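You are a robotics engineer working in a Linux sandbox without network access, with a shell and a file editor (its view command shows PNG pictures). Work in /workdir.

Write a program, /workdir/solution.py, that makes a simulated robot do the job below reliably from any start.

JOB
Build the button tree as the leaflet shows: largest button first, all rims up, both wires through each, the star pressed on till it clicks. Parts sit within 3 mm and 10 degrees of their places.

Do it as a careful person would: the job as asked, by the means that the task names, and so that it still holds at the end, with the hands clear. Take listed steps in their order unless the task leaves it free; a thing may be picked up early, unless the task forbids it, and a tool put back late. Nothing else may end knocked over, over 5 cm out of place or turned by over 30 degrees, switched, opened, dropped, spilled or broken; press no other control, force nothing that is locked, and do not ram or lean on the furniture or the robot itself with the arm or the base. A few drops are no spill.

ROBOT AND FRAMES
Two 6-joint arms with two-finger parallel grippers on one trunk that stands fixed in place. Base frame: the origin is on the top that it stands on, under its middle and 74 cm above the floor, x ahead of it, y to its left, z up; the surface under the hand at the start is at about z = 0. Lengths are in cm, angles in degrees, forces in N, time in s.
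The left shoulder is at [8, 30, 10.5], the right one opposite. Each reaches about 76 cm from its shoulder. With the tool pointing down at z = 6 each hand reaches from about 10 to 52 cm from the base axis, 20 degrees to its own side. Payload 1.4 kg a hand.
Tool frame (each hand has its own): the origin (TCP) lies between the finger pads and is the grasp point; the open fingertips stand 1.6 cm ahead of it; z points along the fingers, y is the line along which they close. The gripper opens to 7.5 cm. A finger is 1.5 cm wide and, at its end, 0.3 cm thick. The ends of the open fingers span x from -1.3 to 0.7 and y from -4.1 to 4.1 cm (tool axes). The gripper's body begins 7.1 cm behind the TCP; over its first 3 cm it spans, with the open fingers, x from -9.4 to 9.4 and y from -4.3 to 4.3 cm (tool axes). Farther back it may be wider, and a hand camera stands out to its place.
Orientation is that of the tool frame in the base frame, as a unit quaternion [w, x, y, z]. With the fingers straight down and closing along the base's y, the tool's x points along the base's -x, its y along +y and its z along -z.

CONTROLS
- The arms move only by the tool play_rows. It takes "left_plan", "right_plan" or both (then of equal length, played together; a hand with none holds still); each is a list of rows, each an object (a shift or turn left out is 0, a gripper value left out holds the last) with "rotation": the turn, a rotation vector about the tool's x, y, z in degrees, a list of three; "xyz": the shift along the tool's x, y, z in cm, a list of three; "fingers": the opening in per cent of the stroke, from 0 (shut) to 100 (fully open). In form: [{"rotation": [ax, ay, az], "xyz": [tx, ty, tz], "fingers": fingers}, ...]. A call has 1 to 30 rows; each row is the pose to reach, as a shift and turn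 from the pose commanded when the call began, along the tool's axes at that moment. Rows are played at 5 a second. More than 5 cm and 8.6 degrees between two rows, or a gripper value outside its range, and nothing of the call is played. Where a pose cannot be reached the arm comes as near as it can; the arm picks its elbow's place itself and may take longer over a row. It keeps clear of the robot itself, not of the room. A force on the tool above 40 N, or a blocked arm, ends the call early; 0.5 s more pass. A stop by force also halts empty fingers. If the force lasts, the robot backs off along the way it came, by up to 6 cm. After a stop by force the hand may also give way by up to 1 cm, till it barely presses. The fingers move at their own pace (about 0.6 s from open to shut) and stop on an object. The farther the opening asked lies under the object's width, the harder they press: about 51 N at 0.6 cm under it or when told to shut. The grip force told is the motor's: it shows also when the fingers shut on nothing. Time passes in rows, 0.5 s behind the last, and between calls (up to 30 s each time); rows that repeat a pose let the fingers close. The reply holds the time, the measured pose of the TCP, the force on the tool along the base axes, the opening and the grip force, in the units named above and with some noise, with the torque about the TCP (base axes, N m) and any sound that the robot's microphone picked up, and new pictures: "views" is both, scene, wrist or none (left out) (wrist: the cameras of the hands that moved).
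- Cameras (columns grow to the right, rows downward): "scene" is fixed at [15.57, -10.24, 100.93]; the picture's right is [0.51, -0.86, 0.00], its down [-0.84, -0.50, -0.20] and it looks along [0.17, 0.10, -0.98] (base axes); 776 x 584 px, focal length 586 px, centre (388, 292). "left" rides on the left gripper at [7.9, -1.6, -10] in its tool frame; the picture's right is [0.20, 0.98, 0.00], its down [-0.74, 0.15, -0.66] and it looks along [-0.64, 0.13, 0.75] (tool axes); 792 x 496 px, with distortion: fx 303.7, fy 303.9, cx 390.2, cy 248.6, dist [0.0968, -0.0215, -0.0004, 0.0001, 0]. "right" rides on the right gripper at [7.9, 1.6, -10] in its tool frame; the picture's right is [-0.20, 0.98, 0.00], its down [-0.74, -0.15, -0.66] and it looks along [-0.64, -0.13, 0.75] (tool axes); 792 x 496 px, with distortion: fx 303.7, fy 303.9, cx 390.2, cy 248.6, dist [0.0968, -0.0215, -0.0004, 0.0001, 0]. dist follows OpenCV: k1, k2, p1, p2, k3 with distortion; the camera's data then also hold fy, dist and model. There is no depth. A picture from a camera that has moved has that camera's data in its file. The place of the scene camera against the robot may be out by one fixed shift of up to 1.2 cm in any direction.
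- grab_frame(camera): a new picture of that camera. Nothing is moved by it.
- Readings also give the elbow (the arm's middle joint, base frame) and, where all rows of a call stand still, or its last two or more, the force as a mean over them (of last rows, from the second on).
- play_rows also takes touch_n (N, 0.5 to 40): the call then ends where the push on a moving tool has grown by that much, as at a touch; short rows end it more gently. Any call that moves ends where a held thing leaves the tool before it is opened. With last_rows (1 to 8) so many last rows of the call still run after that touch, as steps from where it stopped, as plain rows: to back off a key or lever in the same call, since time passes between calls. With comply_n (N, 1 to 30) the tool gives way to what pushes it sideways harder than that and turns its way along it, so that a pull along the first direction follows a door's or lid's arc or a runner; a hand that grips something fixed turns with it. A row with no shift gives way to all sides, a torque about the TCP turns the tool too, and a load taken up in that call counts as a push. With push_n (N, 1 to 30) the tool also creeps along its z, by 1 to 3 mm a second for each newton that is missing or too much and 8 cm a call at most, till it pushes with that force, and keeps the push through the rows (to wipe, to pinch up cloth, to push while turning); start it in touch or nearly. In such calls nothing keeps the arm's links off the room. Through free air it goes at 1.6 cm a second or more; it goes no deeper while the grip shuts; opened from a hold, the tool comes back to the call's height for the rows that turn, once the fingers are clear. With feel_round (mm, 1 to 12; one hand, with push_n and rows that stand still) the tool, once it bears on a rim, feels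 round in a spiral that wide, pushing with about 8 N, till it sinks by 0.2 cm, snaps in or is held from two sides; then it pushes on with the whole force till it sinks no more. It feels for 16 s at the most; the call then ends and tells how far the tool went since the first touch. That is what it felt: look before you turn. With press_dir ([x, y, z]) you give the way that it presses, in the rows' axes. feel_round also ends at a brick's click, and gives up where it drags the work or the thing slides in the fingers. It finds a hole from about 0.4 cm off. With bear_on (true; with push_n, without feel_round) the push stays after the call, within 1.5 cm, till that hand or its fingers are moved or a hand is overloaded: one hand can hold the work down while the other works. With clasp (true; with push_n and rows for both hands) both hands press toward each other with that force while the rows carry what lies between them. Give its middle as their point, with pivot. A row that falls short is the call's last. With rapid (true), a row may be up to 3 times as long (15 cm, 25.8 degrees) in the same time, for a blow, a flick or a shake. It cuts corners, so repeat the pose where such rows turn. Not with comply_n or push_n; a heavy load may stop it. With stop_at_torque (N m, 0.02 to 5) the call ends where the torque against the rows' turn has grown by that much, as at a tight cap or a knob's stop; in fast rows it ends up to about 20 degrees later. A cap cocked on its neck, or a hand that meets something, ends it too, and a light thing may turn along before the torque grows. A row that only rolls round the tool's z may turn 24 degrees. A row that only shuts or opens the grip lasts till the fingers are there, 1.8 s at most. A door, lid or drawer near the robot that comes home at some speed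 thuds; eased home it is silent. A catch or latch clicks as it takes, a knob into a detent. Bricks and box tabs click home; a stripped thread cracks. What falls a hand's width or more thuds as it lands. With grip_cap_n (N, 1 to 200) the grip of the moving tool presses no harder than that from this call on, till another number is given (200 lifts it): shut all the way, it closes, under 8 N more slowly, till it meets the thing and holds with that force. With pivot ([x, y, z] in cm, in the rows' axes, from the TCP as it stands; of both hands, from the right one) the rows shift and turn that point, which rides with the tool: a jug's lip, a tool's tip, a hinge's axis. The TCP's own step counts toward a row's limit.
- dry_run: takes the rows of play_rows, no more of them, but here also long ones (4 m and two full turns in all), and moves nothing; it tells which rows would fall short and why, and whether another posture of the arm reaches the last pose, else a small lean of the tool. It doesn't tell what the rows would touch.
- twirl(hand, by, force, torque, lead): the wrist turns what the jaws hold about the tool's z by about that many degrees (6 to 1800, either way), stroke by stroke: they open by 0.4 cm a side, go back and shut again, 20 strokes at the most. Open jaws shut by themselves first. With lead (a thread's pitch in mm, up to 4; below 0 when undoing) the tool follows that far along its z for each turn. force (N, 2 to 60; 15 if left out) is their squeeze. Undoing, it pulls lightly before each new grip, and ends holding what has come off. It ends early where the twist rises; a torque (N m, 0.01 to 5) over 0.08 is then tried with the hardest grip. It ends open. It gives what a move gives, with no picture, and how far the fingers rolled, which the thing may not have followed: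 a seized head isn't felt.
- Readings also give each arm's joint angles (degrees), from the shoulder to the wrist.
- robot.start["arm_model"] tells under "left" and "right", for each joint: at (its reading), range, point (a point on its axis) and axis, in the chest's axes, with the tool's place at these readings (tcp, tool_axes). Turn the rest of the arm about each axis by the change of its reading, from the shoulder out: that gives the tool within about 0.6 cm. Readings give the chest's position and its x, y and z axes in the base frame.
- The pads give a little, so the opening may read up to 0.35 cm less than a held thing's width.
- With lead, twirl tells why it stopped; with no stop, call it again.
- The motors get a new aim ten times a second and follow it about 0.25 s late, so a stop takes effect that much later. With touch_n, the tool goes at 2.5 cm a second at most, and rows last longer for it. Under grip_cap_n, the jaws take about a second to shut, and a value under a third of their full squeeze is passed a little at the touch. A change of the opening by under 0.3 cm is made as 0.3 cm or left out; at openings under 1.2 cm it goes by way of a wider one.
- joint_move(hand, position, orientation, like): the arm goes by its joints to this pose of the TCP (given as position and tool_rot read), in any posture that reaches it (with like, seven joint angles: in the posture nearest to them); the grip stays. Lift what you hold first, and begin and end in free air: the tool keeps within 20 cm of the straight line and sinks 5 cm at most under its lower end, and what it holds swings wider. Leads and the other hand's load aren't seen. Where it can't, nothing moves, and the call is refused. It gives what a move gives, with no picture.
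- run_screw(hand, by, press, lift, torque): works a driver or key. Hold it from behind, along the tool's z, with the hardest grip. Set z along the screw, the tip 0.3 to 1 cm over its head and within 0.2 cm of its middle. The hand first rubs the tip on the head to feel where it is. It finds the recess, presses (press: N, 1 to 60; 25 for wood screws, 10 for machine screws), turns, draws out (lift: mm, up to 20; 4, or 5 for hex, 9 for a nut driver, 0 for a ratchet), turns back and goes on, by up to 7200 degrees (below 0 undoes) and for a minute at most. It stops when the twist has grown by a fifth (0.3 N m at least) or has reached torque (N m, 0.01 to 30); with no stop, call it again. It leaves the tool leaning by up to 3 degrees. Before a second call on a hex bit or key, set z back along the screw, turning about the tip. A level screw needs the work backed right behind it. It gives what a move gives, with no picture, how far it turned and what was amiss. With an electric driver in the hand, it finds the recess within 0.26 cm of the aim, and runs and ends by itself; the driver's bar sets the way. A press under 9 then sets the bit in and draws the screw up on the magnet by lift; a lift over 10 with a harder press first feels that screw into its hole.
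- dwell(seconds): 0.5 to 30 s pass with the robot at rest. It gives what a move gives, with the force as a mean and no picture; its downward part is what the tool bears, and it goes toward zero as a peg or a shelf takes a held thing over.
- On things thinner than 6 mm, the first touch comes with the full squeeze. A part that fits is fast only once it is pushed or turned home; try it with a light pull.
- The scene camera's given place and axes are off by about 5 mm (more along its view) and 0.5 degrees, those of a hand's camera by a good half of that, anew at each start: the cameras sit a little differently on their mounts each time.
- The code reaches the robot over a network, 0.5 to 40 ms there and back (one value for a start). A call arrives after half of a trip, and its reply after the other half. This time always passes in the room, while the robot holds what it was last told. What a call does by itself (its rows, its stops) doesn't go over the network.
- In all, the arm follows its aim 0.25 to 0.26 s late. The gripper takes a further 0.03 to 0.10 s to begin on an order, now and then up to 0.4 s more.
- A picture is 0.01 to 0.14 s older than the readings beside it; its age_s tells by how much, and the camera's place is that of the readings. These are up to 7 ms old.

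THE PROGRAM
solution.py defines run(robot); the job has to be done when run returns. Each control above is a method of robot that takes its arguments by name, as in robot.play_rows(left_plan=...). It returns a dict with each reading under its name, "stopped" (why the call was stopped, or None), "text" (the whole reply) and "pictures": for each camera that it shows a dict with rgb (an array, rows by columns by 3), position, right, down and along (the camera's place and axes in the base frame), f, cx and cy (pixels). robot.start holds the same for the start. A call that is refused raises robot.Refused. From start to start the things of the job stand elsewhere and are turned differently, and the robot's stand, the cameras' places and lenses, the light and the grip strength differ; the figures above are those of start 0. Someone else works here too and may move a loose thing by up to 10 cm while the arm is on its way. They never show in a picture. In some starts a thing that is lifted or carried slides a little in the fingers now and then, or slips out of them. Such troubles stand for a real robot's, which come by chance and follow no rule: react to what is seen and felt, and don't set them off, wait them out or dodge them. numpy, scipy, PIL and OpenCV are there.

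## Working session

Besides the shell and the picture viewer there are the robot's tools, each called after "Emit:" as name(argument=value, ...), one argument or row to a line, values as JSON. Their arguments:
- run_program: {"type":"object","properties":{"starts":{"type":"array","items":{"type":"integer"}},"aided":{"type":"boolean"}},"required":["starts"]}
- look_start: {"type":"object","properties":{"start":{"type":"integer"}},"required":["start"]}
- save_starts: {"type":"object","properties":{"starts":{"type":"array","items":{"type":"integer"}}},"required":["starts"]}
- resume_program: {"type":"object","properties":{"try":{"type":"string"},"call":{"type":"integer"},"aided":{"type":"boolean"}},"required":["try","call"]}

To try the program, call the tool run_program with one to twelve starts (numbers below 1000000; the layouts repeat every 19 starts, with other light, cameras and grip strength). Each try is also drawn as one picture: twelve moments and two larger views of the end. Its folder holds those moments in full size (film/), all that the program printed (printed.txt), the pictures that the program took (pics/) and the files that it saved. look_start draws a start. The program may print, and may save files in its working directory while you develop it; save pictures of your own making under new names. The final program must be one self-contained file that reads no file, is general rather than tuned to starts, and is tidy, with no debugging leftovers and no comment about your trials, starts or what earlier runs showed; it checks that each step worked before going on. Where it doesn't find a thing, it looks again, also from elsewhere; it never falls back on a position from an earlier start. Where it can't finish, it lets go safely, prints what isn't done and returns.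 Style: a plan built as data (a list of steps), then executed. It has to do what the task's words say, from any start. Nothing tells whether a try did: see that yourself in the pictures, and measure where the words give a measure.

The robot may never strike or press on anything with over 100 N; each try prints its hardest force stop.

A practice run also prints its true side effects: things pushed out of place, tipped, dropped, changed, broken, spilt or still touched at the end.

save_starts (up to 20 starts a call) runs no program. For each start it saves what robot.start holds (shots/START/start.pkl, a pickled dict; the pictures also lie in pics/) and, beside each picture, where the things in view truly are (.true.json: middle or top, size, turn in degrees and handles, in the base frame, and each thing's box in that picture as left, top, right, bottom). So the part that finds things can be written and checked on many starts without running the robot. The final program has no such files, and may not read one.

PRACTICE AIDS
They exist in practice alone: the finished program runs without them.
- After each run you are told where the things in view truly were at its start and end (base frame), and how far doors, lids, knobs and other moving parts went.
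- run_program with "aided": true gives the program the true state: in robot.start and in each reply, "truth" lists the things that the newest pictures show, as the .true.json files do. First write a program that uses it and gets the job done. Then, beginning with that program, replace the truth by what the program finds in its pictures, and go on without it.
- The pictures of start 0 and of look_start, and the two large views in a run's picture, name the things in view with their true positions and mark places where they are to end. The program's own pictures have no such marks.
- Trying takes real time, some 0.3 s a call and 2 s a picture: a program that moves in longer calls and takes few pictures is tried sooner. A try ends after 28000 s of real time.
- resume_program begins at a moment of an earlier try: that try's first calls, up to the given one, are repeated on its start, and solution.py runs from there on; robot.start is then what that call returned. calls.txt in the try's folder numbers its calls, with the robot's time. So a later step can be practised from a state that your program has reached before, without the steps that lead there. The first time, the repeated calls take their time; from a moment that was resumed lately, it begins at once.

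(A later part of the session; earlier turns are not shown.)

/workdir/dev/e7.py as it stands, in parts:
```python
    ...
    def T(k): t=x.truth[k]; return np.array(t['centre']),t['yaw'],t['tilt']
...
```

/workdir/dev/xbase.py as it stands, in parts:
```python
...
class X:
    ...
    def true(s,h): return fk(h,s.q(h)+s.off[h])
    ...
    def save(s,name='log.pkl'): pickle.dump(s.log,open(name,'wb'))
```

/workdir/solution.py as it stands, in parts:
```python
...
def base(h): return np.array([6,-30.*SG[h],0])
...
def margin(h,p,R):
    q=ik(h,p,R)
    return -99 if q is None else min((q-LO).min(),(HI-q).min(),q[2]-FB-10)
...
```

View /tmp/m.png

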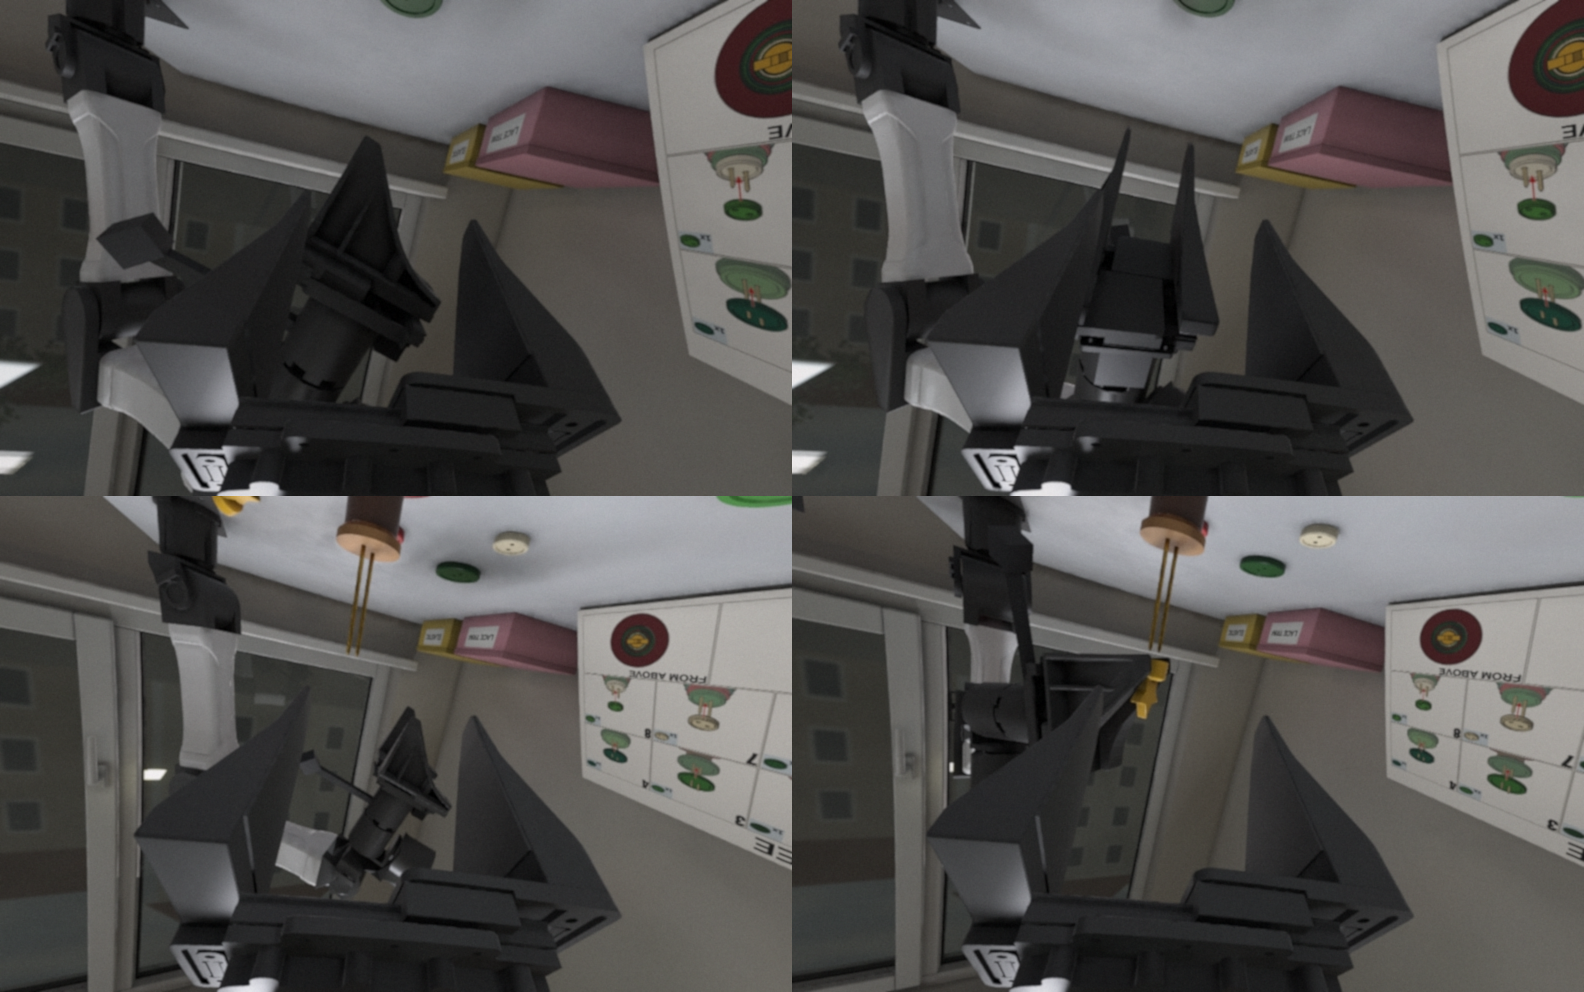

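```bash
cd /workdir
cat > dev/p1.py <<'EOF'
"""Builds the button tree: seven buttons, largest first, then the star.

Each arm first learns its joint offsets by looking at the stand.  A part is
then found in the hand's camera, taken from the table and steered onto the
wires while both hands' cameras watch it from two sides.
Lengths are in cm, angles in degrees, poses are 4 x 4 matrices.
"""
import cv2
import numpy as np
from scipy.ndimage import gaussian_filter1d
from scipy.spatial import ConvexHull
from scipy.spatial.transform import Rotation

# ---------------------------------------------------------------- geometry

X, Y, Z = np.eye(3)
RNG = np.random.default_rng(0)
inv = np.linalg.inv


def length(v):
    return np.linalg.norm(v, axis=-1)


def unit(v):
    return v / np.maximum(length(v), 1e-9)[..., None]


def wrap(angle, period=360):
    return (angle + period / 2) % period - period / 2


def bearing(v):
    return np.degrees(np.arctan2(v[..., 1], v[..., 0]))


def shift(v):
    """The pose(s) that shift by the vector(s) v."""
    v = np.asarray(v, float)
    pose = np.tile(np.eye(4), v.shape[:-1] + (1, 1))
    pose[..., :3, 3] = v
    return pose


def turn(axis, angle=1.0):
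    """The pose(s) that turn by the rotation vector(s) axis * angle."""
    v = np.radians(np.asarray(angle, float)[..., None] * axis)
    pose = shift(np.zeros(v.shape))
    pose[..., :3, :3] = Rotation.from_rotvec(v.reshape(-1, 3)).as_matrix().reshape(v.shape + (3,))
    return pose


def rotvec(pose):
    flat = Rotation.from_matrix(pose[..., :3, :3].reshape(-1, 3, 3)).as_rotvec(degrees=True)
    return flat.reshape(pose.shape[:-2] + (3,))


def place(pose):
    return pose[..., :3, 3]


def apply(pose, points):
    return points @ np.swapaxes(pose[..., :3, :3], -1, -2) + place(pose)[..., None, :]


def nudge(pose, step, spin=np.zeros(3)):
    """The pose shifted and turned about its own origin, both along the base axes."""
    return shift(place(pose) + step) @ turn(spin) @ shift(-place(pose)) @ pose


def hand(yaw, tilt):
    """Tool orientation with the fingers leaning by tilt from straight down toward yaw."""
    return turn(Z, yaw) @ turn(Y, 180 - np.asarray(tilt, float))


# -------------------------------------------------------------- kinematics

BASES = {"left": np.array([6.0, 30, 0]), "right": np.array([6.0, -30, 0])}
AXES = np.array([Z, Y, Y, Y, Z, X])
LINKS = np.array([[2, 0, 10.5], [0, 0, 26.4], [24.5, 0, 6], [7.4, 0, 0], [0, 0, 0], [16.63, 0, -4.4]])
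LOW = np.array([-140, -88, -66, -88, -84, -118])
HIGH = np.array([140, 118, 85, 88, 84, 118])
STROKE = 7.5


def frames(side, q):
    """The frames of the six joints and of the tool, for joint angles q."""
    pose, chain = shift(BASES[side]), []
    for k in range(6):
        pose = pose @ turn(AXES[k], q[..., k])
        chain.append(pose)
        pose = pose @ shift(LINKS[k])
    return np.stack(chain + [pose @ turn(Y, 90)], -3)


def forward(side, q):
    return frames(side, q)[..., 6, :, :]


def inverse(side, pose):
    """Joint angles for the tool pose(s); out of reach, the elbow is beyond its limit."""
    wrist = shift(-BASES[side]) @ pose @ turn(Y, -90) @ shift(-LINKS[5])
    swing = bearing(place(wrist))
    m = turn(Z, -swing) @ wrist
    pitch = np.arctan2(-m[..., 2, 0], m[..., 0, 0])
    side_bend = np.arcsin(np.clip(m[..., 1, 0], -1, 1))
    roll = np.arctan2(-m[..., 1, 2], m[..., 1, 1])
    r = m[..., 0, 3] - LINKS[0, 0] - LINKS[3, 0] * np.cos(pitch)
    z = m[..., 2, 3] - LINKS[0, 2] + LINKS[3, 0] * np.sin(pitch)
    upper, fore = length(LINKS[1:3])
    bend = np.arccos(np.clip((r * r + z * z - upper ** 2 - fore ** 2) / (2 * upper * fore), -1, 1))
    shoulder = np.arctan2(r, z) - np.arctan2(fore * np.sin(bend), upper + fore * np.cos(bend))
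    elbow = bend - np.arctan2(LINKS[2, 0], LINKS[2, 2])
    rest = np.degrees([shoulder, elbow, pitch - shoulder - elbow, side_bend, roll])
    return np.stack([swing, *rest], -1)


def slack(q):
    """Degrees left to the nearest joint limit."""
    return np.minimum(q - LOW, HIGH - q).min(-1)


def twists(side, q, point):
    """How a point on the hand shifts (cm) and turns (radians) per radian of each joint: 6 x 6."""
    chain = frames(side, q)[:6]
    axes = np.einsum("kij,kj->ki", chain[:, :3, :3], AXES)
    return np.c_[np.cross(axes, point - place(chain)), axes].T

EOF
cat > /tmp/t.py <<'EOF'
import sys,pickle; sys.path.insert(0,'/workdir/dev')
from p1 import *
np.set_printoptions(precision=3,suppress=True,linewidth=200)
for s in range(19):
    st=pickle.load(open(f'/workdir/shots/{s}/start.pkl','rb'))
    out=[]
    for h,sg in(('left',-1),('right',1)):
        w=st[h+'_tool_rot']; T=shift(st[h+'_position']); T[:3,:3]=Rotation.from_quat([*w[1:],w[0]]).as_matrix()
        q=inverse(h,T); j=np.array(st[h+'_joint angles'])[[0,1,3,4,5,6]]; jj=np.array([sg*j[0],j[1],j[2]-90,j[3],-sg*(j[4]-90),sg*j[5]])
        p=st['pictures'][h]; C=shift(p['position']); C[:3,:3]=np.array([p['right'],p['down'],p['along']]).T
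        M=inv(T)@C
        out+=[abs(q-jj).max().round(2),abs(forward(h,q)-T).max().round(3)]
    print(s,*out,place(M),M[:3,2],p['f'],p['cx'],p['cy'],p['dist'][:2],p['rgb'].shape,T[2,3])
print(p['position'],p['right'],list(p), list(st))
EOF
python /tmp/t.py
```

```text
0 0.06 0.0 0.09 0.0 [  7.876   1.571 -10.048] [-0.643 -0.133  0.754] 303.7 390.2 248.6 [ 0.097 -0.021] (496, 792, 3) 13.04
1 0.16 0.0 0.14 0.0 [  7.775   1.562 -10.09 ] [-0.642 -0.132  0.755] 303.7 390.2 248.6 [ 0.097 -0.021] (496, 792, 3) 13.05
2 0.16 0.0 0.11 0.0 [  7.926   1.591 -10.055] [-0.644 -0.134  0.753] 303.7 390.2 248.6 [ 0.097 -0.021] (496, 792, 3) 13.07
3 0.08 0.0 0.16 0.0 [  7.923   1.616 -10.041] [-0.642 -0.135  0.755] 303.7 390.2 248.6 [ 0.097 -0.021] (496, 792, 3) 13.06
4 0.05 0.0 0.06 0.0 [  7.9     1.574 -10.052] [-0.643 -0.133  0.754] 303.7 390.2 248.6 [ 0.097 -0.021] (496, 792, 3) 12.96
5 0.13 0.0 0.05 0.0 [  7.906   1.651 -10.07 ] [-0.644 -0.132  0.754] 303.7 390.2 248.6 [ 0.097 -0.021] (496, 792, 3) 13.05
6 0.17 0.0 0.06 0.0 [  7.839   1.573 -10.054] [-0.643 -0.134  0.754] 303.7 390.2 248.6 [ 0.097 -0.021] (496, 792, 3) 13.05
7 0.08 0.0 0.06 0.0 [  7.899   1.572 -10.024] [-0.643 -0.132  0.754] 303.7 390.2 248.6 [ 0.097 -0.021] (496, 792, 3) 13.05
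8 0.15 0.0 0.13 0.0 [  7.913   1.637 -10.077] [-0.642 -0.133  0.755] 303.7 390.2 248.6 [ 0.097 -0.021] (496, 792, 3) 13.06
9 0.12 0.0 0.04 0.0 [  7.863   1.677 -10.074] [-0.644 -0.135  0.753] 303.7 390.2 248.6 [ 0.097 -0.021] (496, 792, 3) 13.05
10 0.11 0.0 0.14 0.0 [  7.843   1.587 -10.015] [-0.645 -0.135  0.752] 303.7 390.2 248.6 [ 0.097 -0.021] (496, 792, 3) 13.07
11 0.08 0.0 0.07 0.0 [  7.793   1.608 -10.064] [-0.644 -0.133  0.754] 303.7 390.2 248.6 [ 0.097 -0.021] (496, 792, 3) 13.03
12 0.1 0.0 0.1 0.0 [  7.852   1.527 -10.081] [-0.642 -0.132  0.755] 303.7 390.2 248.6 [ 0.097 -0.021] (496, 792, 3) 13.07
13 0.09 0.0 0.18 0.0 [  7.937   1.661 -10.038] [-0.644 -0.132  0.753] 303.7 390.2 248.6 [ 0.097 -0.021] (496, 792, 3) 13.06
14 0.05 0.0 0.08 0.0 [  7.793   1.658 -10.069] [-0.643 -0.133  0.754] 303.7 390.2 248.6 [ 0.097 -0.021] (496, 792, 3) 13.05
15 0.18 0.0 0.07 0.0 [  7.823   1.668 -10.07 ] [-0.644 -0.133  0.754] 303.7 390.2 248.6 [ 0.097 -0.021] (496, 792, 3) 13.04
16 0.08 0.0 0.14 0.0 [  7.893   1.548 -10.024] [-0.643 -0.133  0.754] 303.7 390.2 248.6 [ 0.097 -0.021] (496, 792, 3) 12.96
17 0.09 0.0 0.07 0.0 [  7.812   1.578 -10.06 ] [-0.643 -0.134  0.754] 303.7 390.2 248.6 [ 0.097 -0.021] (496, 792, 3) 13.04
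18 0.09 0.0 0.06 0.0 [  7.933   1.717 -10.073] [-0.643 -0.131  0.755] 303.7 390.2 248.6 [ 0.097 -0.021] (496, 792, 3) 13.05
[ 31.96 -28.    23.07] [0.209 0.978 0.009] ['position', 'right', 'down', 'along', 'f', 'cx', 'cy', 'fy', 'dist', 'model', 'age_s', 'rgb'] ['stopped', 'text', 't', 'left_position', 'left_tool_rot', 'left_wrist_force', 'left_wrist_torque', 'left_width', 'left_grasp_force', 'left_joint angles', 'left_elbow', 'right_position', 'right_tool_rot', 'right_wrist_force', 'right_wrist_torque', 'right_width', 'right_grasp_force', 'right_joint angles', 'right_elbow', 'chest position', 'chest axes', 'pictures', 'arm_model']
```

```bash
cd /workdir; python - <<'EOF'
from PIL import Image, ImageDraw
import numpy as np
def crop(f,box,sc,gain=1.8):
    im=Image.open(f).convert('RGB').crop(box); a=np.clip((np.array(im)/255.)**.7*255*gain/1.4,0,255).astype(np.uint8)
    im=Image.fromarray(a).resize(((box[2]-box[0])*sc,(box[3]-box[1])*sc),Image.BICUBIC); d=ImageDraw.Draw(im)
    for x in range(-(-box[0]//20)*20,box[2],20): d.line([((x-box[0]+.5)*sc,0),((x-box[0]+.5)*sc,8)],fill='red'); d.text(((x-box[0])*sc,8),str(x),fill='red')
    for y in range(-(-box[1]//20)*20,box[3],20): d.line([(0,(y-box[1]+.5)*sc),(8,(y-box[1]+.5)*sc)],fill='red'); d.text((9,(y-box[1])*sc),str(y),fill='red')
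    return im
a=crop('runs/006_start0/pics/114_left.png',(280,120,460,380),4); b=crop('runs/006_start0/pics/121_left.png',(270,120,450,380),4)
m=Image.new('RGB',(1440,1040)); m.paste(a,(0,0)); m.paste(b,(720,0)); m.save('/tmp/m.png')
EOF
```

```text
(no output)
```

View /tmp/m.png

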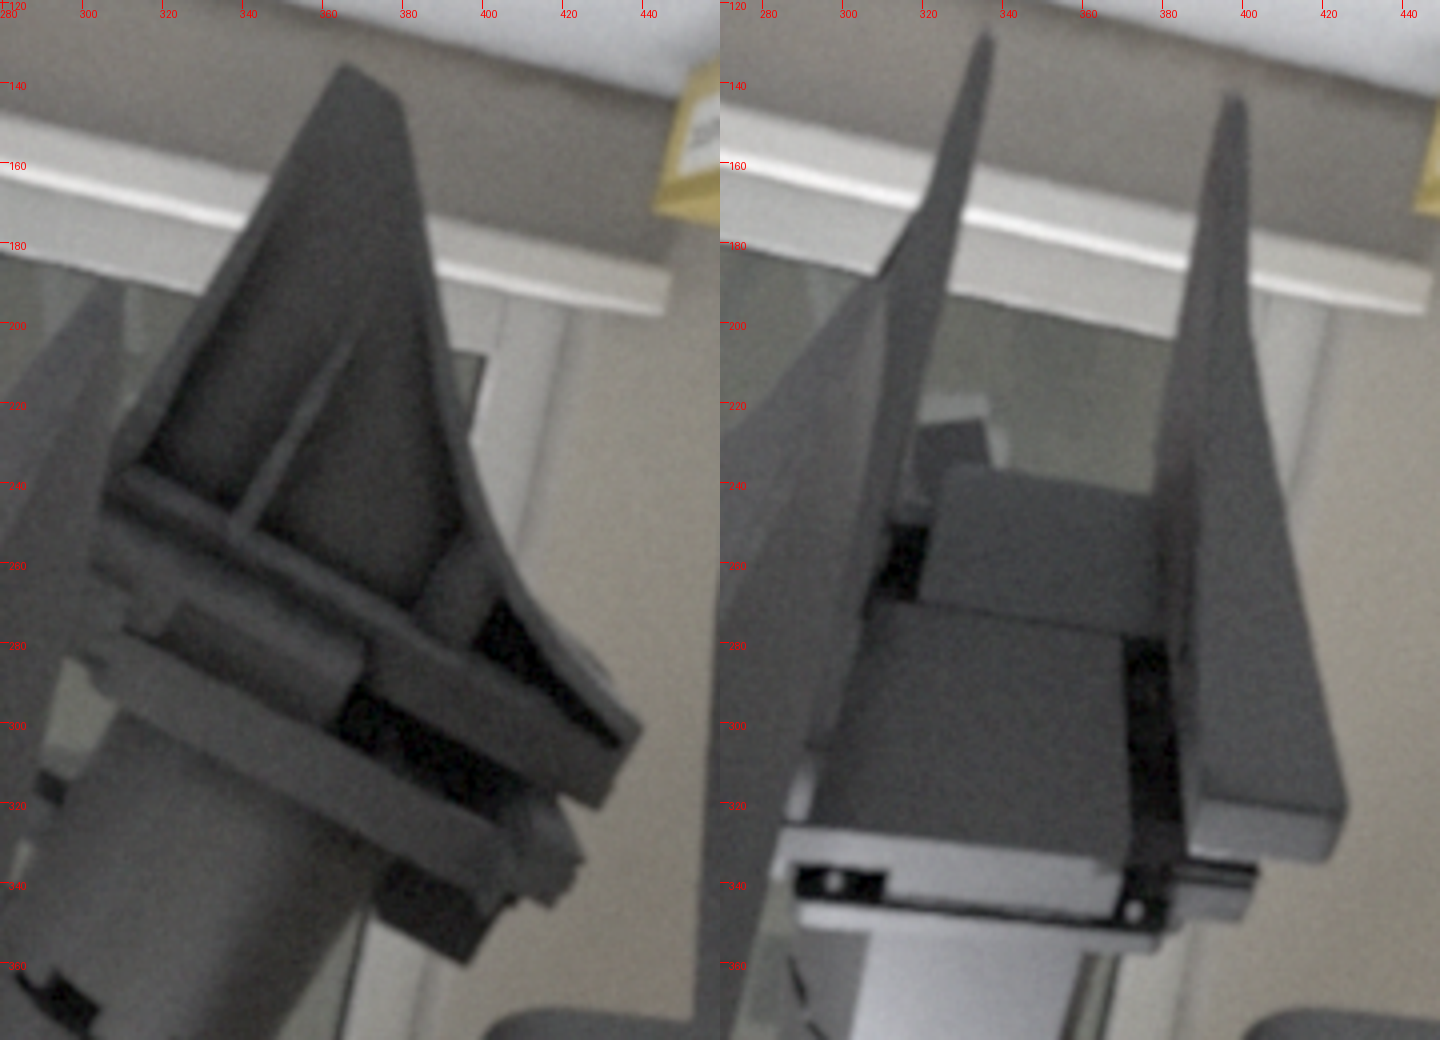

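```bash
cd /workdir; cat > dev/lay.py <<'EOF'
import json,glob,numpy as np
def layout(s):
    T={}
    for f in glob.glob(f'/workdir/shots/{s%19}/pics/*.true.json'):
        for t in json.load(open(f))['things']:
            k=t['size'][0] if t['name']=='coat button' else t['name'] if 'tree' in t['name'] else (t['name'],round(t['centre'][1]))
            T[k]=t
    return T
if __name__=='__main__':
  for s in range(19):
    T=layout(s); parts={k:t for k,t in T.items() if not isinstance(k,tuple)}
    far=max(t['centre'][0] for t in parts.values()); o=[]
    for k,t in T.items():
        if isinstance(k,tuple):
            a=np.radians(t['yaw']); fx=t['centre'][0]-abs(np.cos(a))*t['size'][0]/2-abs(np.sin(a))*t['size'][1]/2
            o.append(f"{k[0][:5]}@{k[1]}:{fx-far:.1f}")
    st=T['tree stand']; sr=T.get('tree star')
    print(s,len(parts),'far',far,'stand',st['centre'][:2],st['yaw'],'star',sr and (sr['centre'][:2],sr['yaw']),*o)
EOF
python dev/lay.py
```

```text
0 9 far 49.8 stand [20.7, 1.7] 138.0 star ([12.2, -15.6], 144.0) stock@-32:6.6 stock@40:6.6 leafl@8:6.1 stock@-52:6.6
1 9 far 50.9 stand [39.2, 2.0] -8.0 star ([33.2, -14.9], -175.0) stock@-32:5.5 stock@40:5.5 leafl@7:3.3 stock@-52:5.5
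2 9 far 45.7 stand [39.3, 5.4] -69.0 star ([12.8, -21.5], -13.0) stock@34:10.6 stock@-38:10.6 leafl@-4:6.0 stock@-58:10.6 gable@70:-0.4
3 9 far 46.0 stand [14.1, 7.0] -164.0 star ([22.0, -23.5], 34.0) stock@-32:10.4 stock@40:10.4 stock@-52:10.4 leafl@1:5.2
4 8 far 39.6 stand [39.6, 7.8] -139.0 star ([23.7, -11.7], -166.0) stock@34:11.8 stock@-38:11.8 leafl@-1:9.6 stock@-58:11.8 gable@70:0.7
5 9 far 47.8 stand [36.8, 12.1] 87.0 star ([24.7, -19.2], 127.0) stock@-22:8.6 stock@-42:8.6 leafl@15:9.8 stock@50:8.6
6 9 far 45.9 stand [31.1, 4.5] -50.0 star ([15.7, -2.4], -159.0) stock@-28:10.5 stock@44:10.5 leafl@6:5.2 stock@-48:10.5
7 9 far 43.1 stand [26.4, 5.7] 137.0 star ([28.1, -22.6], -46.0) stock@-28:8.2 stock@44:8.2 leafl@7:4.3 stock@-48:8.2
8 9 far 45.0 stand [42.8, -16.9] 50.0 star ([12.9, -22.5], -86.0) stock@30:11.4 stock@-42:11.4 leafl@-6:7.1 gable@65:0.3 stock@-62:11.4
9 9 far 48.5 stand [37.2, 8.2] -121.0 star ([10.7, -16.3], -84.0) stock@-32:7.9 stock@40:7.9 leafl@4:5.4 stock@-52:7.9
10 9 far 40.9 stand [23.6, 7.7] 3.0 star ([16.8, -13.4], -148.0) stock@-28:15.5 stock@44:15.5 leafl@5:6.4 stock@-48:15.5
11 9 far 35.1 stand [32.6, 10.9] 144.0 star ([3.0, -16.1], -178.0) stock@-32:11.2 stock@40:11.2 leafl@3:6.7 stock@-52:11.2
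12 9 far 38.0 stand [18.1, 5.0] -16.0 star ([15.4, -7.9], -1.0) stock@-28:13.4 leafl@9:7.8 stock@44:13.4 stock@-48:13.4
13 9 far 47.1 stand [39.8, 2.2] -79.0 star ([18.8, -22.0], 145.0) stock@-32:9.2 stock@40:9.2 leafl@4:6.8 stock@-52:9.2
14 9 far 39.5 stand [29.1, 6.6] 95.0 star ([12.1, -10.4], -120.0) stock@-28:11.9 leafl@8:4.3 stock@44:11.9 stock@-48:11.9
15 9 far 41.2 stand [16.8, 6.7] -38.0 star ([29.3, -28.2], -5.0) stock@-32:15.1 stock@40:15.1 stock@-52:15.1 leafl@1:11.1
16 9 far 42.6 stand [40.8, 4.6] -179.0 star ([28.8, -28.1], -162.0) stock@34:8.8 stock@-38:8.8 leafl@-4:5.5 stock@-58:8.8
17 9 far 38.2 stand [35.5, 4.4] 97.0 star ([13.0, -10.4], 65.0) stock@-28:13.1 leafl@12:9.1 stock@44:13.1 stock@-48:13.1
18 8 far 37.7 stand [30.5, 3.1] 165.0 star ([19.5, -14.3], 171.0) stock@-28:8.6 stock@44:8.6 stock@-48:8.6 leafl@4:7.4
```

```bash
cd /workdir/dev; cat > p2.py <<'EOF'

# ------------------------------------------------------------------ shapes

BUTTON_HEIGHT, HOLE_OFFSET = 0.8, 0.6
REEL_TOP, WIRE_TOP = 6.0, 12.9
TIP = 1.6
BRASS = WOOD = RED = GOLD = None


class Solid:
    """A convex piece of a thing; its outline is looked for only if it has a colour."""

    def __init__(self, corners, colour=None):
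        self.corners, self.colour = np.array(corners, float), colour
        self.planes = np.unique(ConvexHull(self.corners).equations.round(5), axis=0)

    def hides(self, eye, points, margin):
        """Which of the points lie behind or inside the solid, grown by margin."""
        near = self.planes[:, :3] @ eye + self.planes[:, 3] - margin
        far = points @ self.planes[:, :3].T + self.planes[:, 3] - margin
        crossing = near / np.where(near == far, 1e-9, near - far)
        enter = np.where(near >= far, crossing, 0).max(-1, initial=0)
        return enter < np.where(near < far, crossing, 1).min(-1, initial=1)


def lathed(profile, colour=None, x=0.0, sides=40):
    """A solid of revolution about an upright axis, from (radius, height) pairs."""
    angles = np.linspace(0, 2 * np.pi, sides, endpoint=False)
    return Solid([(x + r * np.cos(a), r * np.sin(a), z) for r, z in profile for a in angles], colour)


def slab(*sections, colour=None):
    """A solid through rectangles, each given as (xs, ys, z)."""
    return Solid([(x, y, z) for xs, ys, z in sections for x in xs for y in ys], colour)


class Thing:
    """Solids that move together.  doubt: how far the pose may be off (x, y, z and turns about them)."""

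    def __init__(self, name, solids, pose=None):
        self.name, self.solids, self.pose = name, solids, pose


def finger(sign):
    """A finger, with its pad in the plane y = 0 of the tool's axes."""
    end = ((-0.5, 0.5), (0, 0.3 * sign), TIP)
    waist = ((-2.9, 0.9), (0, 0.9 * sign), -2.0)
    root = ((-8.2, 1.4), (0, 2.1 * sign), -6.2)
    return [slab(end, waist), slab(waist, root)]


FINGERS = {sign: finger(sign) for sign in (-1, 1)}
PALM = [slab(((-9.4, 1.2), (-4.3, 4.3), -6.2), ((-9.4, 1.2), (-4.3, 4.3), -10)),
        lathed([(3.2, -10), (3.2, -19)], x=-4.4, sides=8)]


def hand_things(pose, width):
    """The palm and the two fingers of a hand."""
    fingers = [Thing("finger", FINGERS[sign], pose @ shift(Y * sign * width / 2)) for sign in (-1, 1)]
    return [Thing("palm", PALM, pose)] + fingers


def in_sight(eye, points, things, margin=0.1, own=None):
    """Which of the points none of the things hides from the eye."""
    free = np.ones(points.shape[:-1], bool)
    for thing in things:
        back = inv(thing.pose)
        local_eye, local = apply(back, eye[None])[0], apply(back, points)
        for solid in thing.solids:
            if solid is not own:
                free &= ~solid.hides(local_eye, local, margin)
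    return free


# ---------------------------------------------------------------- pictures

class Lens:
    def __init__(self, picture):
        self.focus = np.array([picture["f"], picture.get("fy", picture["f"])])
        self.centre = np.array([picture["cx"], picture["cy"]])
        self.warp = np.array(picture.get("dist", np.zeros(5)), float)
        self.size = np.array(picture["rgb"].shape[1::-1])

    def pixels(self, local):
        """Where points given in the camera's axes show in the picture."""
        flat = local[..., :2] / np.maximum(local[..., 2:], 1e-3)
        k1, k2, p1, p2, k3 = self.warp
        r = np.minimum((flat ** 2).sum(-1, keepdims=True), 3.5)
        skew = np.array([p2, p1])
        gain = 1 + r * (k1 + r * (k2 + r * k3)) + 2 * (flat @ skew)[..., None]
        return (flat * gain + r * skew) * self.focus + self.centre

    def rays(self, pixels):
        flat = cv2.undistortPoints(((pixels - self.centre) / self.focus).reshape(-1, 1, 2), np.eye(3), self.warp)
        return np.c_[flat[:, 0], np.ones(len(flat))]

    def shows(self, pixels, border):
        return ((pixels > border) & (pixels < self.size - 1 - border)).all(-1)


def camera_pose(picture):
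    pose = shift(picture["position"])
    pose[:3, :3] = Rotation.from_matrix(np.array([picture[k] for k in ("right", "down", "along")]).T).as_matrix()
    return pose
EOF
cat > p3.py <<'EOF'

# ------------------------------------------------------------------ motion

class Trouble(Exception):
    """A step did not work."""


# Balls that cover an arm, as (frame, x, y, z, radius); frame 6 is the tool.
ARM_BALLS = np.array(
    [(1, 0, 0, z, 4.5) for z in (6, 13, 20)] + [(2, 0, 0, 0, 5.5)]
    + [(2, x, 0, 6, 4.3) for x in (6, 12, 18, 24.5)] + [(3, 7.4, 0, z, 3.8) for z in (0, 4.5)]
    + [(6, -4.4, 0, -12.5, 3.5), (6, 2.5, 0, -13, 1.6)]
    + [(6, 8.3, y, -11, 3.0) for y in (-1.2, 1.2)]
    + [(6, x, y, -8.2, 2.2) for x in (-7.4, -4.2, -0.8) for y in (-2.4, 2.4)])
FINGER_BALLS = np.array(
    [(0.3, 0.15, 1.4, 0.2), (-0.4, 0.15, 1.4, 0.2), (0.4, 0.3, 0, 0.3), (-1.3, 0.3, 0, 0.3), (0.5, 0.5, -2, 0.5),
     (-2.5, 0.5, -2, 0.5), (0.5, 0.8, -4, 0.8), (-4.5, 0.8, -4, 0.8), (-2, 0.8, -4, 0.8)]
    + [(x, 1.1, -6.2, 1.1) for x in (0.4, -2.3, -5, -7.5)])


def balls(side, q, width, load=0.0):
    """Middles, radii and frames of balls that cover an arm and a load of the given radius."""
    pads = [(6, x, sign * (y + width / 2), z, r) for x, y, z, r in FINGER_BALLS for sign in (-1, 1)]
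    table = np.vstack([ARM_BALLS, pads] + [(6, 0, 0, 1, load)] * bool(load))
    link = table[:, 0].astype(int)
    chain = frames(side, q)[..., link, :, :]
    return np.einsum("...ij,...j->...i", chain[..., :3, :3], table[:, 1:4]) + place(chain), table[:, 4], link


def gap(a, b):
    """The least distance between two sets of balls."""
    apart = length(a[0][..., :, None, :] - b[0][..., None, :, :])
    return (apart - a[1][:, None] - b[1]).min((-1, -2))


def read_pose(reply, side):
    pose = shift(reply[side + "_position"])
    pose[:3, :3] = Rotation.from_quat(np.roll(reply[side + "_tool_rot"], -1)).as_matrix()
    return pose


def sweep(a, b, step=3.0):
    """Joint angles along the straight way from a to b."""
    return np.linspace(a, b, int(np.abs(b - a).max() / step) + 2)


class Arm:
    """One arm.  Its true joint angles are the angles read plus offsets that have to be learnt."""

    def __init__(self, robot, side):
        self.robot, self.side, self.reply = robot, side, robot.start
        self.offsets = np.zeros(6)
        self.aim = self.read
        self.lens = Lens(robot.start["pictures"][side])
        self.told_mount = inv(read_pose(self.reply, side)) @ camera_pose(robot.start["pictures"][side])
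        self.mount = self.told_mount
        self.load = None
        outward = np.sign(BASES[side][1]) * 15
        self.rest = inverse(side, shift(BASES[side]) @ turn(Z, outward) @ shift([22, 0, 21]) @ hand(0, 28))

    @property
    def read(self):
        return inverse(self.side, read_pose(self.reply, self.side))

    @property
    def q(self):
        return self.read + self.offsets

    @property
    def pose(self):
        return forward(self.side, self.q)

    @property
    def width(self):
        return self.reply[self.side + "_width"]

    def play(self, aims, width=None):
        """Commands a series of joint angles (as read), one a row."""
        for first in range(0, len(aims), 30):
            batch = aims[first:first + 30]
            steps = inv(forward(self.side, self.aim)) @ forward(self.side, np.array(batch))
            rows = [{"xyz": place(s).tolist(), "rotation": rotvec(s).tolist()} for s in steps]
            if width is not None:
                rows[0]["fingers"] = float(np.clip(100 * width / STROKE, 0, 100))
            self.reply = self.robot.play_rows(**{self.side + "_plan": rows})
            if self.reply["stopped"] or "out of reach" in self.reply["text"]:
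                self.aim = self.read
                raise Trouble(f"the {self.side} arm was stopped: {self.reply['stopped'] or 'out of reach'}")
            self.aim = batch[-1]

    def travel(self, way, width=None):
        """Runs through a list of true joint angles, gently at both ends."""
        corners = [self.aim] + [q - self.offsets for q in way]
        dense = np.vstack([sweep(a, b, 0.5) for a, b in zip(corners, corners[1:])])
        poses = forward(self.side, dense)
        steps = inv(poses[:-1]) @ poses[1:]
        effort = np.max([length(place(steps)) / 4, length(rotvec(steps)) / 7.5,
                         np.abs(np.diff(dense, axis=0)).max(1) / 9], 0)
        effort = np.r_[0, np.cumsum(effort + 1e-9)]
        pace = np.minimum(np.arange(1, effort[-1] + 5) / 3, 1)
        marks = np.cumsum(np.minimum(pace, pace[::-1]))
        marks *= effort[-1] / marks[-1]
        self.play(np.array([np.interp(marks, effort, joint) for joint in dense.T]).T, width)


class Bench:
    """The robot, what is known of the things on the table, and moves that keep clear of them."""

    def __init__(self, robot):
        self.robot = robot
        self.arms = [Arm(robot, side) for side in BASES]
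        self.depth = 38.0
        self.posts = []

    def other(self, arm):
        return self.arms[arm is self.arms[0]]

    def clearance(self, arm, q, width=None, posts=None, other_q=None):
        """How far the arm, at joint angles q, is from all that it must not touch."""
        other = self.other(arm)
        middles, radii, link = balls(arm.side, q, arm.width if width is None else width, 3.0 * bool(arm.load))
        moving, outer, inner = link > 1, link == 6, link <= 2
        x, y, z = np.moveaxis(middles[..., moving, :], -1, 0)
        fixed = [(0, 0, 5.5, 2), (-2, 0, 4.5, 100)] + [(*base[:2], 5.5, 14) for base in BASES.values()]
        room = [z + 1, 58 - np.abs(y), 0.9 * (self.depth + 3.5 + z / 2 - x), np.maximum(self.depth + 5.5 - x, z - 8.3)]
        for px, py, radius, top in fixed + (self.posts if posts is None else posts):
            beside, above = np.hypot(x - px, y - py) - radius, z - top
            room.append(np.where((beside > 0) & (above > 0), np.hypot(beside, above), np.maximum(beside, above)))
        return np.min([(np.min(room, 0) - radii[moving]).min(-1),
                       gap((middles[..., outer, :], radii[outer]), (middles[..., inner, :], radii[inner])) + 1,
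                       gap((middles, radii), balls(other.side, other.q if other_q is None else other_q, other.width))], 0)

    def passable(self, arm, corners, ends, wanted):
        """Whether a way keeps the wanted clearance, or as much of it as its two ends allow."""
        q = np.vstack([sweep(a, b) for a, b in zip(corners, corners[1:])])
        if slack(q[1:]).min() < min(1, slack(q[0])):
            return False
        needed = np.min([np.minimum(wanted, room - 0.3 + length(q - end) / 12) for end, room in ends], 0)
        return (self.clearance(arm, q) >= needed).all()

    def go(self, arm, goal, width=None):
        """Moves an arm to true joint angles through free space."""
        start = arm.q
        ends = [(q, self.clearance(arm, q)) for q in (start, goal)]
        for wanted in (3.0, 1.8):
            for count, spread in ((0, 0), (1, 12), (1, 25), (2, 20), (2, 35)):
                line = np.linspace(start, goal, count + 2)
                ways = np.repeat(line[None], 150 if count else 1, 0)
                ways[:, 1:-1] += spread * RNG.normal(size=ways[:, 1:-1].shape)
                if count:
                    ways = ways[(self.clearance(arm, ways[:, 1:-1]) > wanted).all(1)]
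                for way in ways[np.argsort(length(np.diff(ways, axis=1)).sum(1))][:40]:
                    if self.passable(arm, way, ends, wanted):
                        return arm.travel(way[1:], width)
        raise Trouble(f"no free way for the {arm.side} arm")

    def viewpoints(self, arm, points, distances, heights, room, count=2500, **around):
        """Joint angles from which the hand's camera sees all the points; heights are angles above level."""
        middle = points.mean(0)
        toward = bearing(middle - BASES[arm.side]) + RNG.uniform(-75, 75, count)
        height, distance = RNG.uniform(*heights, count), RNG.uniform(*distances, count)
        eye = place(shift(middle) @ turn(Z, toward) @ turn(Y, height) @ shift(-np.outer(distance, X)))
        tool = hand(toward + RNG.uniform(-35, 35, count), RNG.uniform(45, 85, count) - height)
        tool = tool @ turn(Z, RNG.uniform(-25, 25, count))
        tool = shift(eye - place(tool @ arm.mount)) @ tool
        q, local = inverse(arm.side, tool), apply(inv(tool), points)
        good = (slack(q) > 6) & arm.lens.shows(arm.lens.pixels(apply(inv(arm.mount), local)), 30).all(1)
        q, local = q[good], local[good]
        q = q[in_sight(place(arm.mount), local, hand_things(np.eye(4), STROKE), 0.4).all(1)]
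        return q[self.clearance(arm, q, STROKE, **around) > room]

    def park(self, arm):
        if np.abs(arm.q - arm.rest).max() > 5:
            self.go(arm, arm.rest)
EOF
cat > hook.py <<'EOF'

# ======== dev hooks
import pickle, time
np.set_printoptions(precision=2,suppress=True,linewidth=170)
_f=None
def say(*a):
    global _f
    if _f is None: _f=open('say.txt','w')
    print(*a,file=_f,flush=True)
class Tap:
    def __init__(s,robot):
        s.r=robot; s.start=robot.start; s.Refused=robot.Refused; s.truth={}; s.log=[]; s.n=0; s.rec('start',robot.start)
    def rec(s,name,o):
        for t in o.get('truth') or []: s.truth[t['size'][0] if t['name']=='coat button' else t['name']]=t
        if 't' in o: s.t=o['t']
        return o
    def __getattr__(s,name):
        def f(**k):
            s.n+=1; return s.rec(name,getattr(s.r,name)(**k))
        return f
EOF
cat > e8.py <<'EOF'
def run(robot):
    robot=Tap(robot); b=Bench(robot); st=np.array(robot.truth['tree stand']['centre'])*[1,1,0]
    b.depth=max(38,st[0]); b.posts=[(*st[:2],5,1.5),(*st[:2],2.5,13)]
    out=[]
    for arm in b.arms: b.park(arm)
    pts=st+np.array([[5,0,0],[-5,0,0],[0,5,0],[0,-5,0],[0,0,13.]])
    for arm in b.arms:
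        out.append((arm.side,robot.grab_frame(camera=arm.side),arm.reply))
        t=time.time(); Q=b.viewpoints(arm,pts,(20,38),(25,65),5.); ch=[Q[length(Q-arm.q).argmin()]]
        for k in range(6): ch.append(Q[length(Q[:,None]-np.array(ch)).min(1).argmax()])
        say(arm.side,len(Q),time.time()-t)
        while ch:
            q=ch.pop(length(np.array(ch)-arm.q).argmin()); t=time.time(); n=robot.n
            b.go(arm,q); say(q,arm.q-q,robot.t,robot.n-n)
            out.append((arm.side,robot.grab_frame(camera=arm.side),arm.reply))
        b.park(arm)
    out.append(('scene',robot.grab_frame(camera='scene'),None))
    pickle.dump((robot.start,out,robot.truth),open('cal.pkl','wb'))
EOF
cat p1.py p2.py p3.py hook.py e8.py > ../solution.py
cat > fake.py <<'EOF'
# kinematic stand-in for the robot, to catch coding errors before a real run
import pickle,sys,os,importlib.util,numpy as np
from lay import layout
def load(f='/workdir/solution.py'):
    sp=importlib.util.spec_from_file_location('sol',f); m=importlib.util.module_from_spec(sp); sp.loader.exec_module(m); return m
class Fake:
    Refused=RuntimeError
    def __init__(s,m,n):
        s.m=m; s.start=pickle.load(open(f'/workdir/shots/{n}/start.pkl','rb')); s.start['truth']=list(layout(n).values()); s.o=dict(s.start); s.T={h:m.read_pose(s.o,h) for h in m.BASES}; s.rows=0
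    def play_rows(s,**k):
        m=s.m
        for h in m.BASES:
            if h+'_plan' in k:
                T0=s.T[h]; prev=np.eye(4); assert len(k[h+'_plan'])<=30
                for r in k[h+'_plan']:
                    S=m.shift(r['xyz'])@m.turn(np.array(r['rotation'])); d=m.inv(prev)@S; prev=S; s.rows+=1
                    assert m.length(m.place(d))<5 and m.length(m.rotvec(d))<8.6
                    if 'fingers' in r: s.o[h+'_width']=r['fingers']*.075
                T=s.T[h]=T0@S; s.o=dict(s.o); s.o[h+'_position']=T[:3,3]; s.o[h+'_tool_rot']=np.roll(m.Rotation.from_matrix(T[:3,:3]).as_quat(),1); s.o['t']=s.rows/5
        return s.o
    def grab_frame(s,camera): return s.start
if __name__=='__main__':
    m=load(); os.chdir('/tmp')
    for n in sys.argv[1:]: m.run(Fake(m,int(n)))
    print(open('say.txt').read())
EOF
time python fake.py 0 8 | cut -c1-130
```

```text
Traceback (most recent call last):
  File "/workdir/dev/fake.py", line 24, in <module>
    for n in sys.argv[1:]: m.run(Fake(m,int(n)))
                           ~~~~~^^^^^^^^^^^^^^^^
  File "/workdir/solution.py", line 435, in run
    t=time.time(); Q=b.viewpoints(arm,pts,(20,38),(25,65),5.); ch=[Q[length(Q-arm.q).argmin()]]
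                                                                     ~~~~~~~~~~~~~~~~~~~~~~^^
ValueError: attempt to get argmin of an empty sequence

real	0m0.466s
user	0m0.493s
sys	0m0.100s
```

```bash
cd /workdir/dev; sed -i 's/gap((middles\[..., outer, :\], radii\[outer\]), (middles\[..., inner, :\], radii\[inner\])) + 1,/2 * gap((middles[..., outer, :], radii[outer]), (middles[..., inner, :], radii[inner])) + 1,/' p3.py; cat p1.py p2.py p3.py hook.py e8.py > ../solution.py; time python fake.py 0 8 | cut -c1-130;  time python fake.py $(seq 0 18) | grep -E '^(left|right)' | cut -c1-10 | tr '\n' ' '
```

```text
left 85 0.05829191207885742
[-31.23 -23.26  15.62  81.03  -1.89   6.29] [ 0. -0.  0. -0. -0.  0.] 6.4 1
[-75.07 -18.72  24.16  74.06  -7.41  52.4 ] [ 0. -0.  0.  0.  0.  0.] 9.6 1
[-33.35 -26.45  40.06  49.97 -35.64  58.45] [ 0. -0.  0. -0. -0.  0.] 11.6 1
[-22.11  -5.75  16.23  80.09 -31.58 108.35] [ 0.  0.  0.  0. -0.  0.] 13.6 1
[-42.43  22.04 -16.37  81.2   -4.92  45.12] [ 0.  0.  0. -0. -0.  0.] 16.0 1
[-52.02 -13.41  23.55  80.1   -0.33 -60.12] [ 0. -0.  0.  0. -0. -0.] 19.4 1
[-91.77 -41.79  39.93  59.24  22.92 -54.6 ] [ 0.  0.  0. -0.  0. -0.] 21.8 1
right 97 0.03524971008300781
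[ 31.1  -33.1   29.6   64.11  16.69 -15.56] [ 0. -0.  0. -0. -0.  0.] 27.8 1
[ 67.37 -20.09  20.59  57.34   4.64   9.36] [ 0. -0.  0. -0. -0.  0.] 29.6 1
[71.9   5.97 -7.61 81.8  -0.92 22.45] [ 0. -0.  0. -0. -0.  0.] 31.2 1
[ 19.55   9.71  -4.05  78.17  15.88 -51.1 ] [-0. -0.  0. -0.  0. -0.] 33.8 1
[ 31.16 -29.5   34.21  70.74  27.95 -67.25] [-0. -0.  0. -0.  0.  0.] 35.6 1
[ 72.69 -10.46  16.86  79.8    4.48 -72.67] [ 0. -0.  0. -0.  0.  0.] 37.8 1
[  32.33    5.95    5.83   80.11   34.89 -110.52] [-0. -0.  0. -0.  0.  0.] 39.6 1
left 69 0.011884927749633789
[-38.44  14.3   -5.44  55.74   2.26 -20.73] [-0. -0.  0.  0.  0. -0.] 6.6 1
[-78.6   27.38 -24.16  49.88  26.8  -27.09] [-0. -0.  0.  0.  0. -0.] 8.8 1
[-67.69  15.28   0.19  47.81  34.47 -71.8 ] [-0. -0.  0.  0.  0. -0.] 11.0 1
[-65.47  46.16 -51.02  77.96  17.51 -65.48] [-0.  0. -0.  0.  0. -0.] 13.0 1
[-65.73  51.66 -48.71  62.68   1.59  14.81] [-0. -0.  0.  0.  0.  0.] 16.0 1
[-37.31  42.58 -50.96  80.29 -30.3   73.23] [-0. -0.  0. -0. -0.  0.] 18.4 1
[-37.89   5.79   6.85  44.28 -29.87  45.85] [-0. -0.  0. -0. -0.  0.] 20.6 1
right 175 0.031888484954833984
[ -4.69 -25.15  20.42  70.23   3.39   8.32] [-0.  0. -0.  0.  0. -0.] 25.6 1
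[ 23.37 -22.74  35.88  48.33  16.33 -43.4 ] [-0.  0.  0. -0.  0. -0.] 28.6 1
[   5.61   -4.1    25.8    67.16   29.84 -105.64] [ 0.  0.  0.  0. -0. -0.] 30.8 1
[  9.95  16.44 -13.34  80.94   6.68 -52.85] [ 0.  0. -0.  0.  0. -0.] 33.2 1
[ 33.47  16.64 -13.9   79.55  -4.65  40.27] [ 0. -0.  0.  0.  0.  0.] 36.2 1
[ 47.8   11.77   7.42  59.47 -46.4   95.58] [ 0. -0.  0.  0.  0.  0.] 38.8 1
[ 52.76 -33.34  30.47  53.37 -31.76  51.86] [ 0.  0. -0.  0. -0.  0.] 40.8 1

left 85 0. right 97 0 left 146 0 right 142  left 181 0 right 123  left 15 0. right 75 0 left 194 0 right 139  left 134 0 right 90 0 left 148 0 right 107  left 73 0. right 101  left 68 0. right 174  left 147 0 right 144  left 67 0. right 115  left 105 0 right 107  left 44 0. right 82 0 left 153 0 right 148  left 111 0 right 116  left 41 0. right 88 0 left 166 0 right 155  left 142 0 right 152  left 133 0 right 127  
real	0m0.627s
user	0m0.769s
sys	0m0.061s

real	0m3.896s
user	0m3.877s
sys	0m0.189s
```

```bash
cd /workdir/dev; sed -i 's/room, count=2500/room, count=12000/' p3.py; cat p1.py p2.py p3.py hook.py e8.py > ../solution.py; python fake.py 3 | head -3
```

```text
left 114 0.19070982933044434
[-31.57 -30.93  24.41  81.72  -4.96  23.75] [ 0.  0.  0. -0. -0.  0.] 6.8 1
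[-70.77 -35.77  26.14  76.1   -0.5  -20.64] [ 0. -0.  0. -0. -0.  0.] 8.6 1
```

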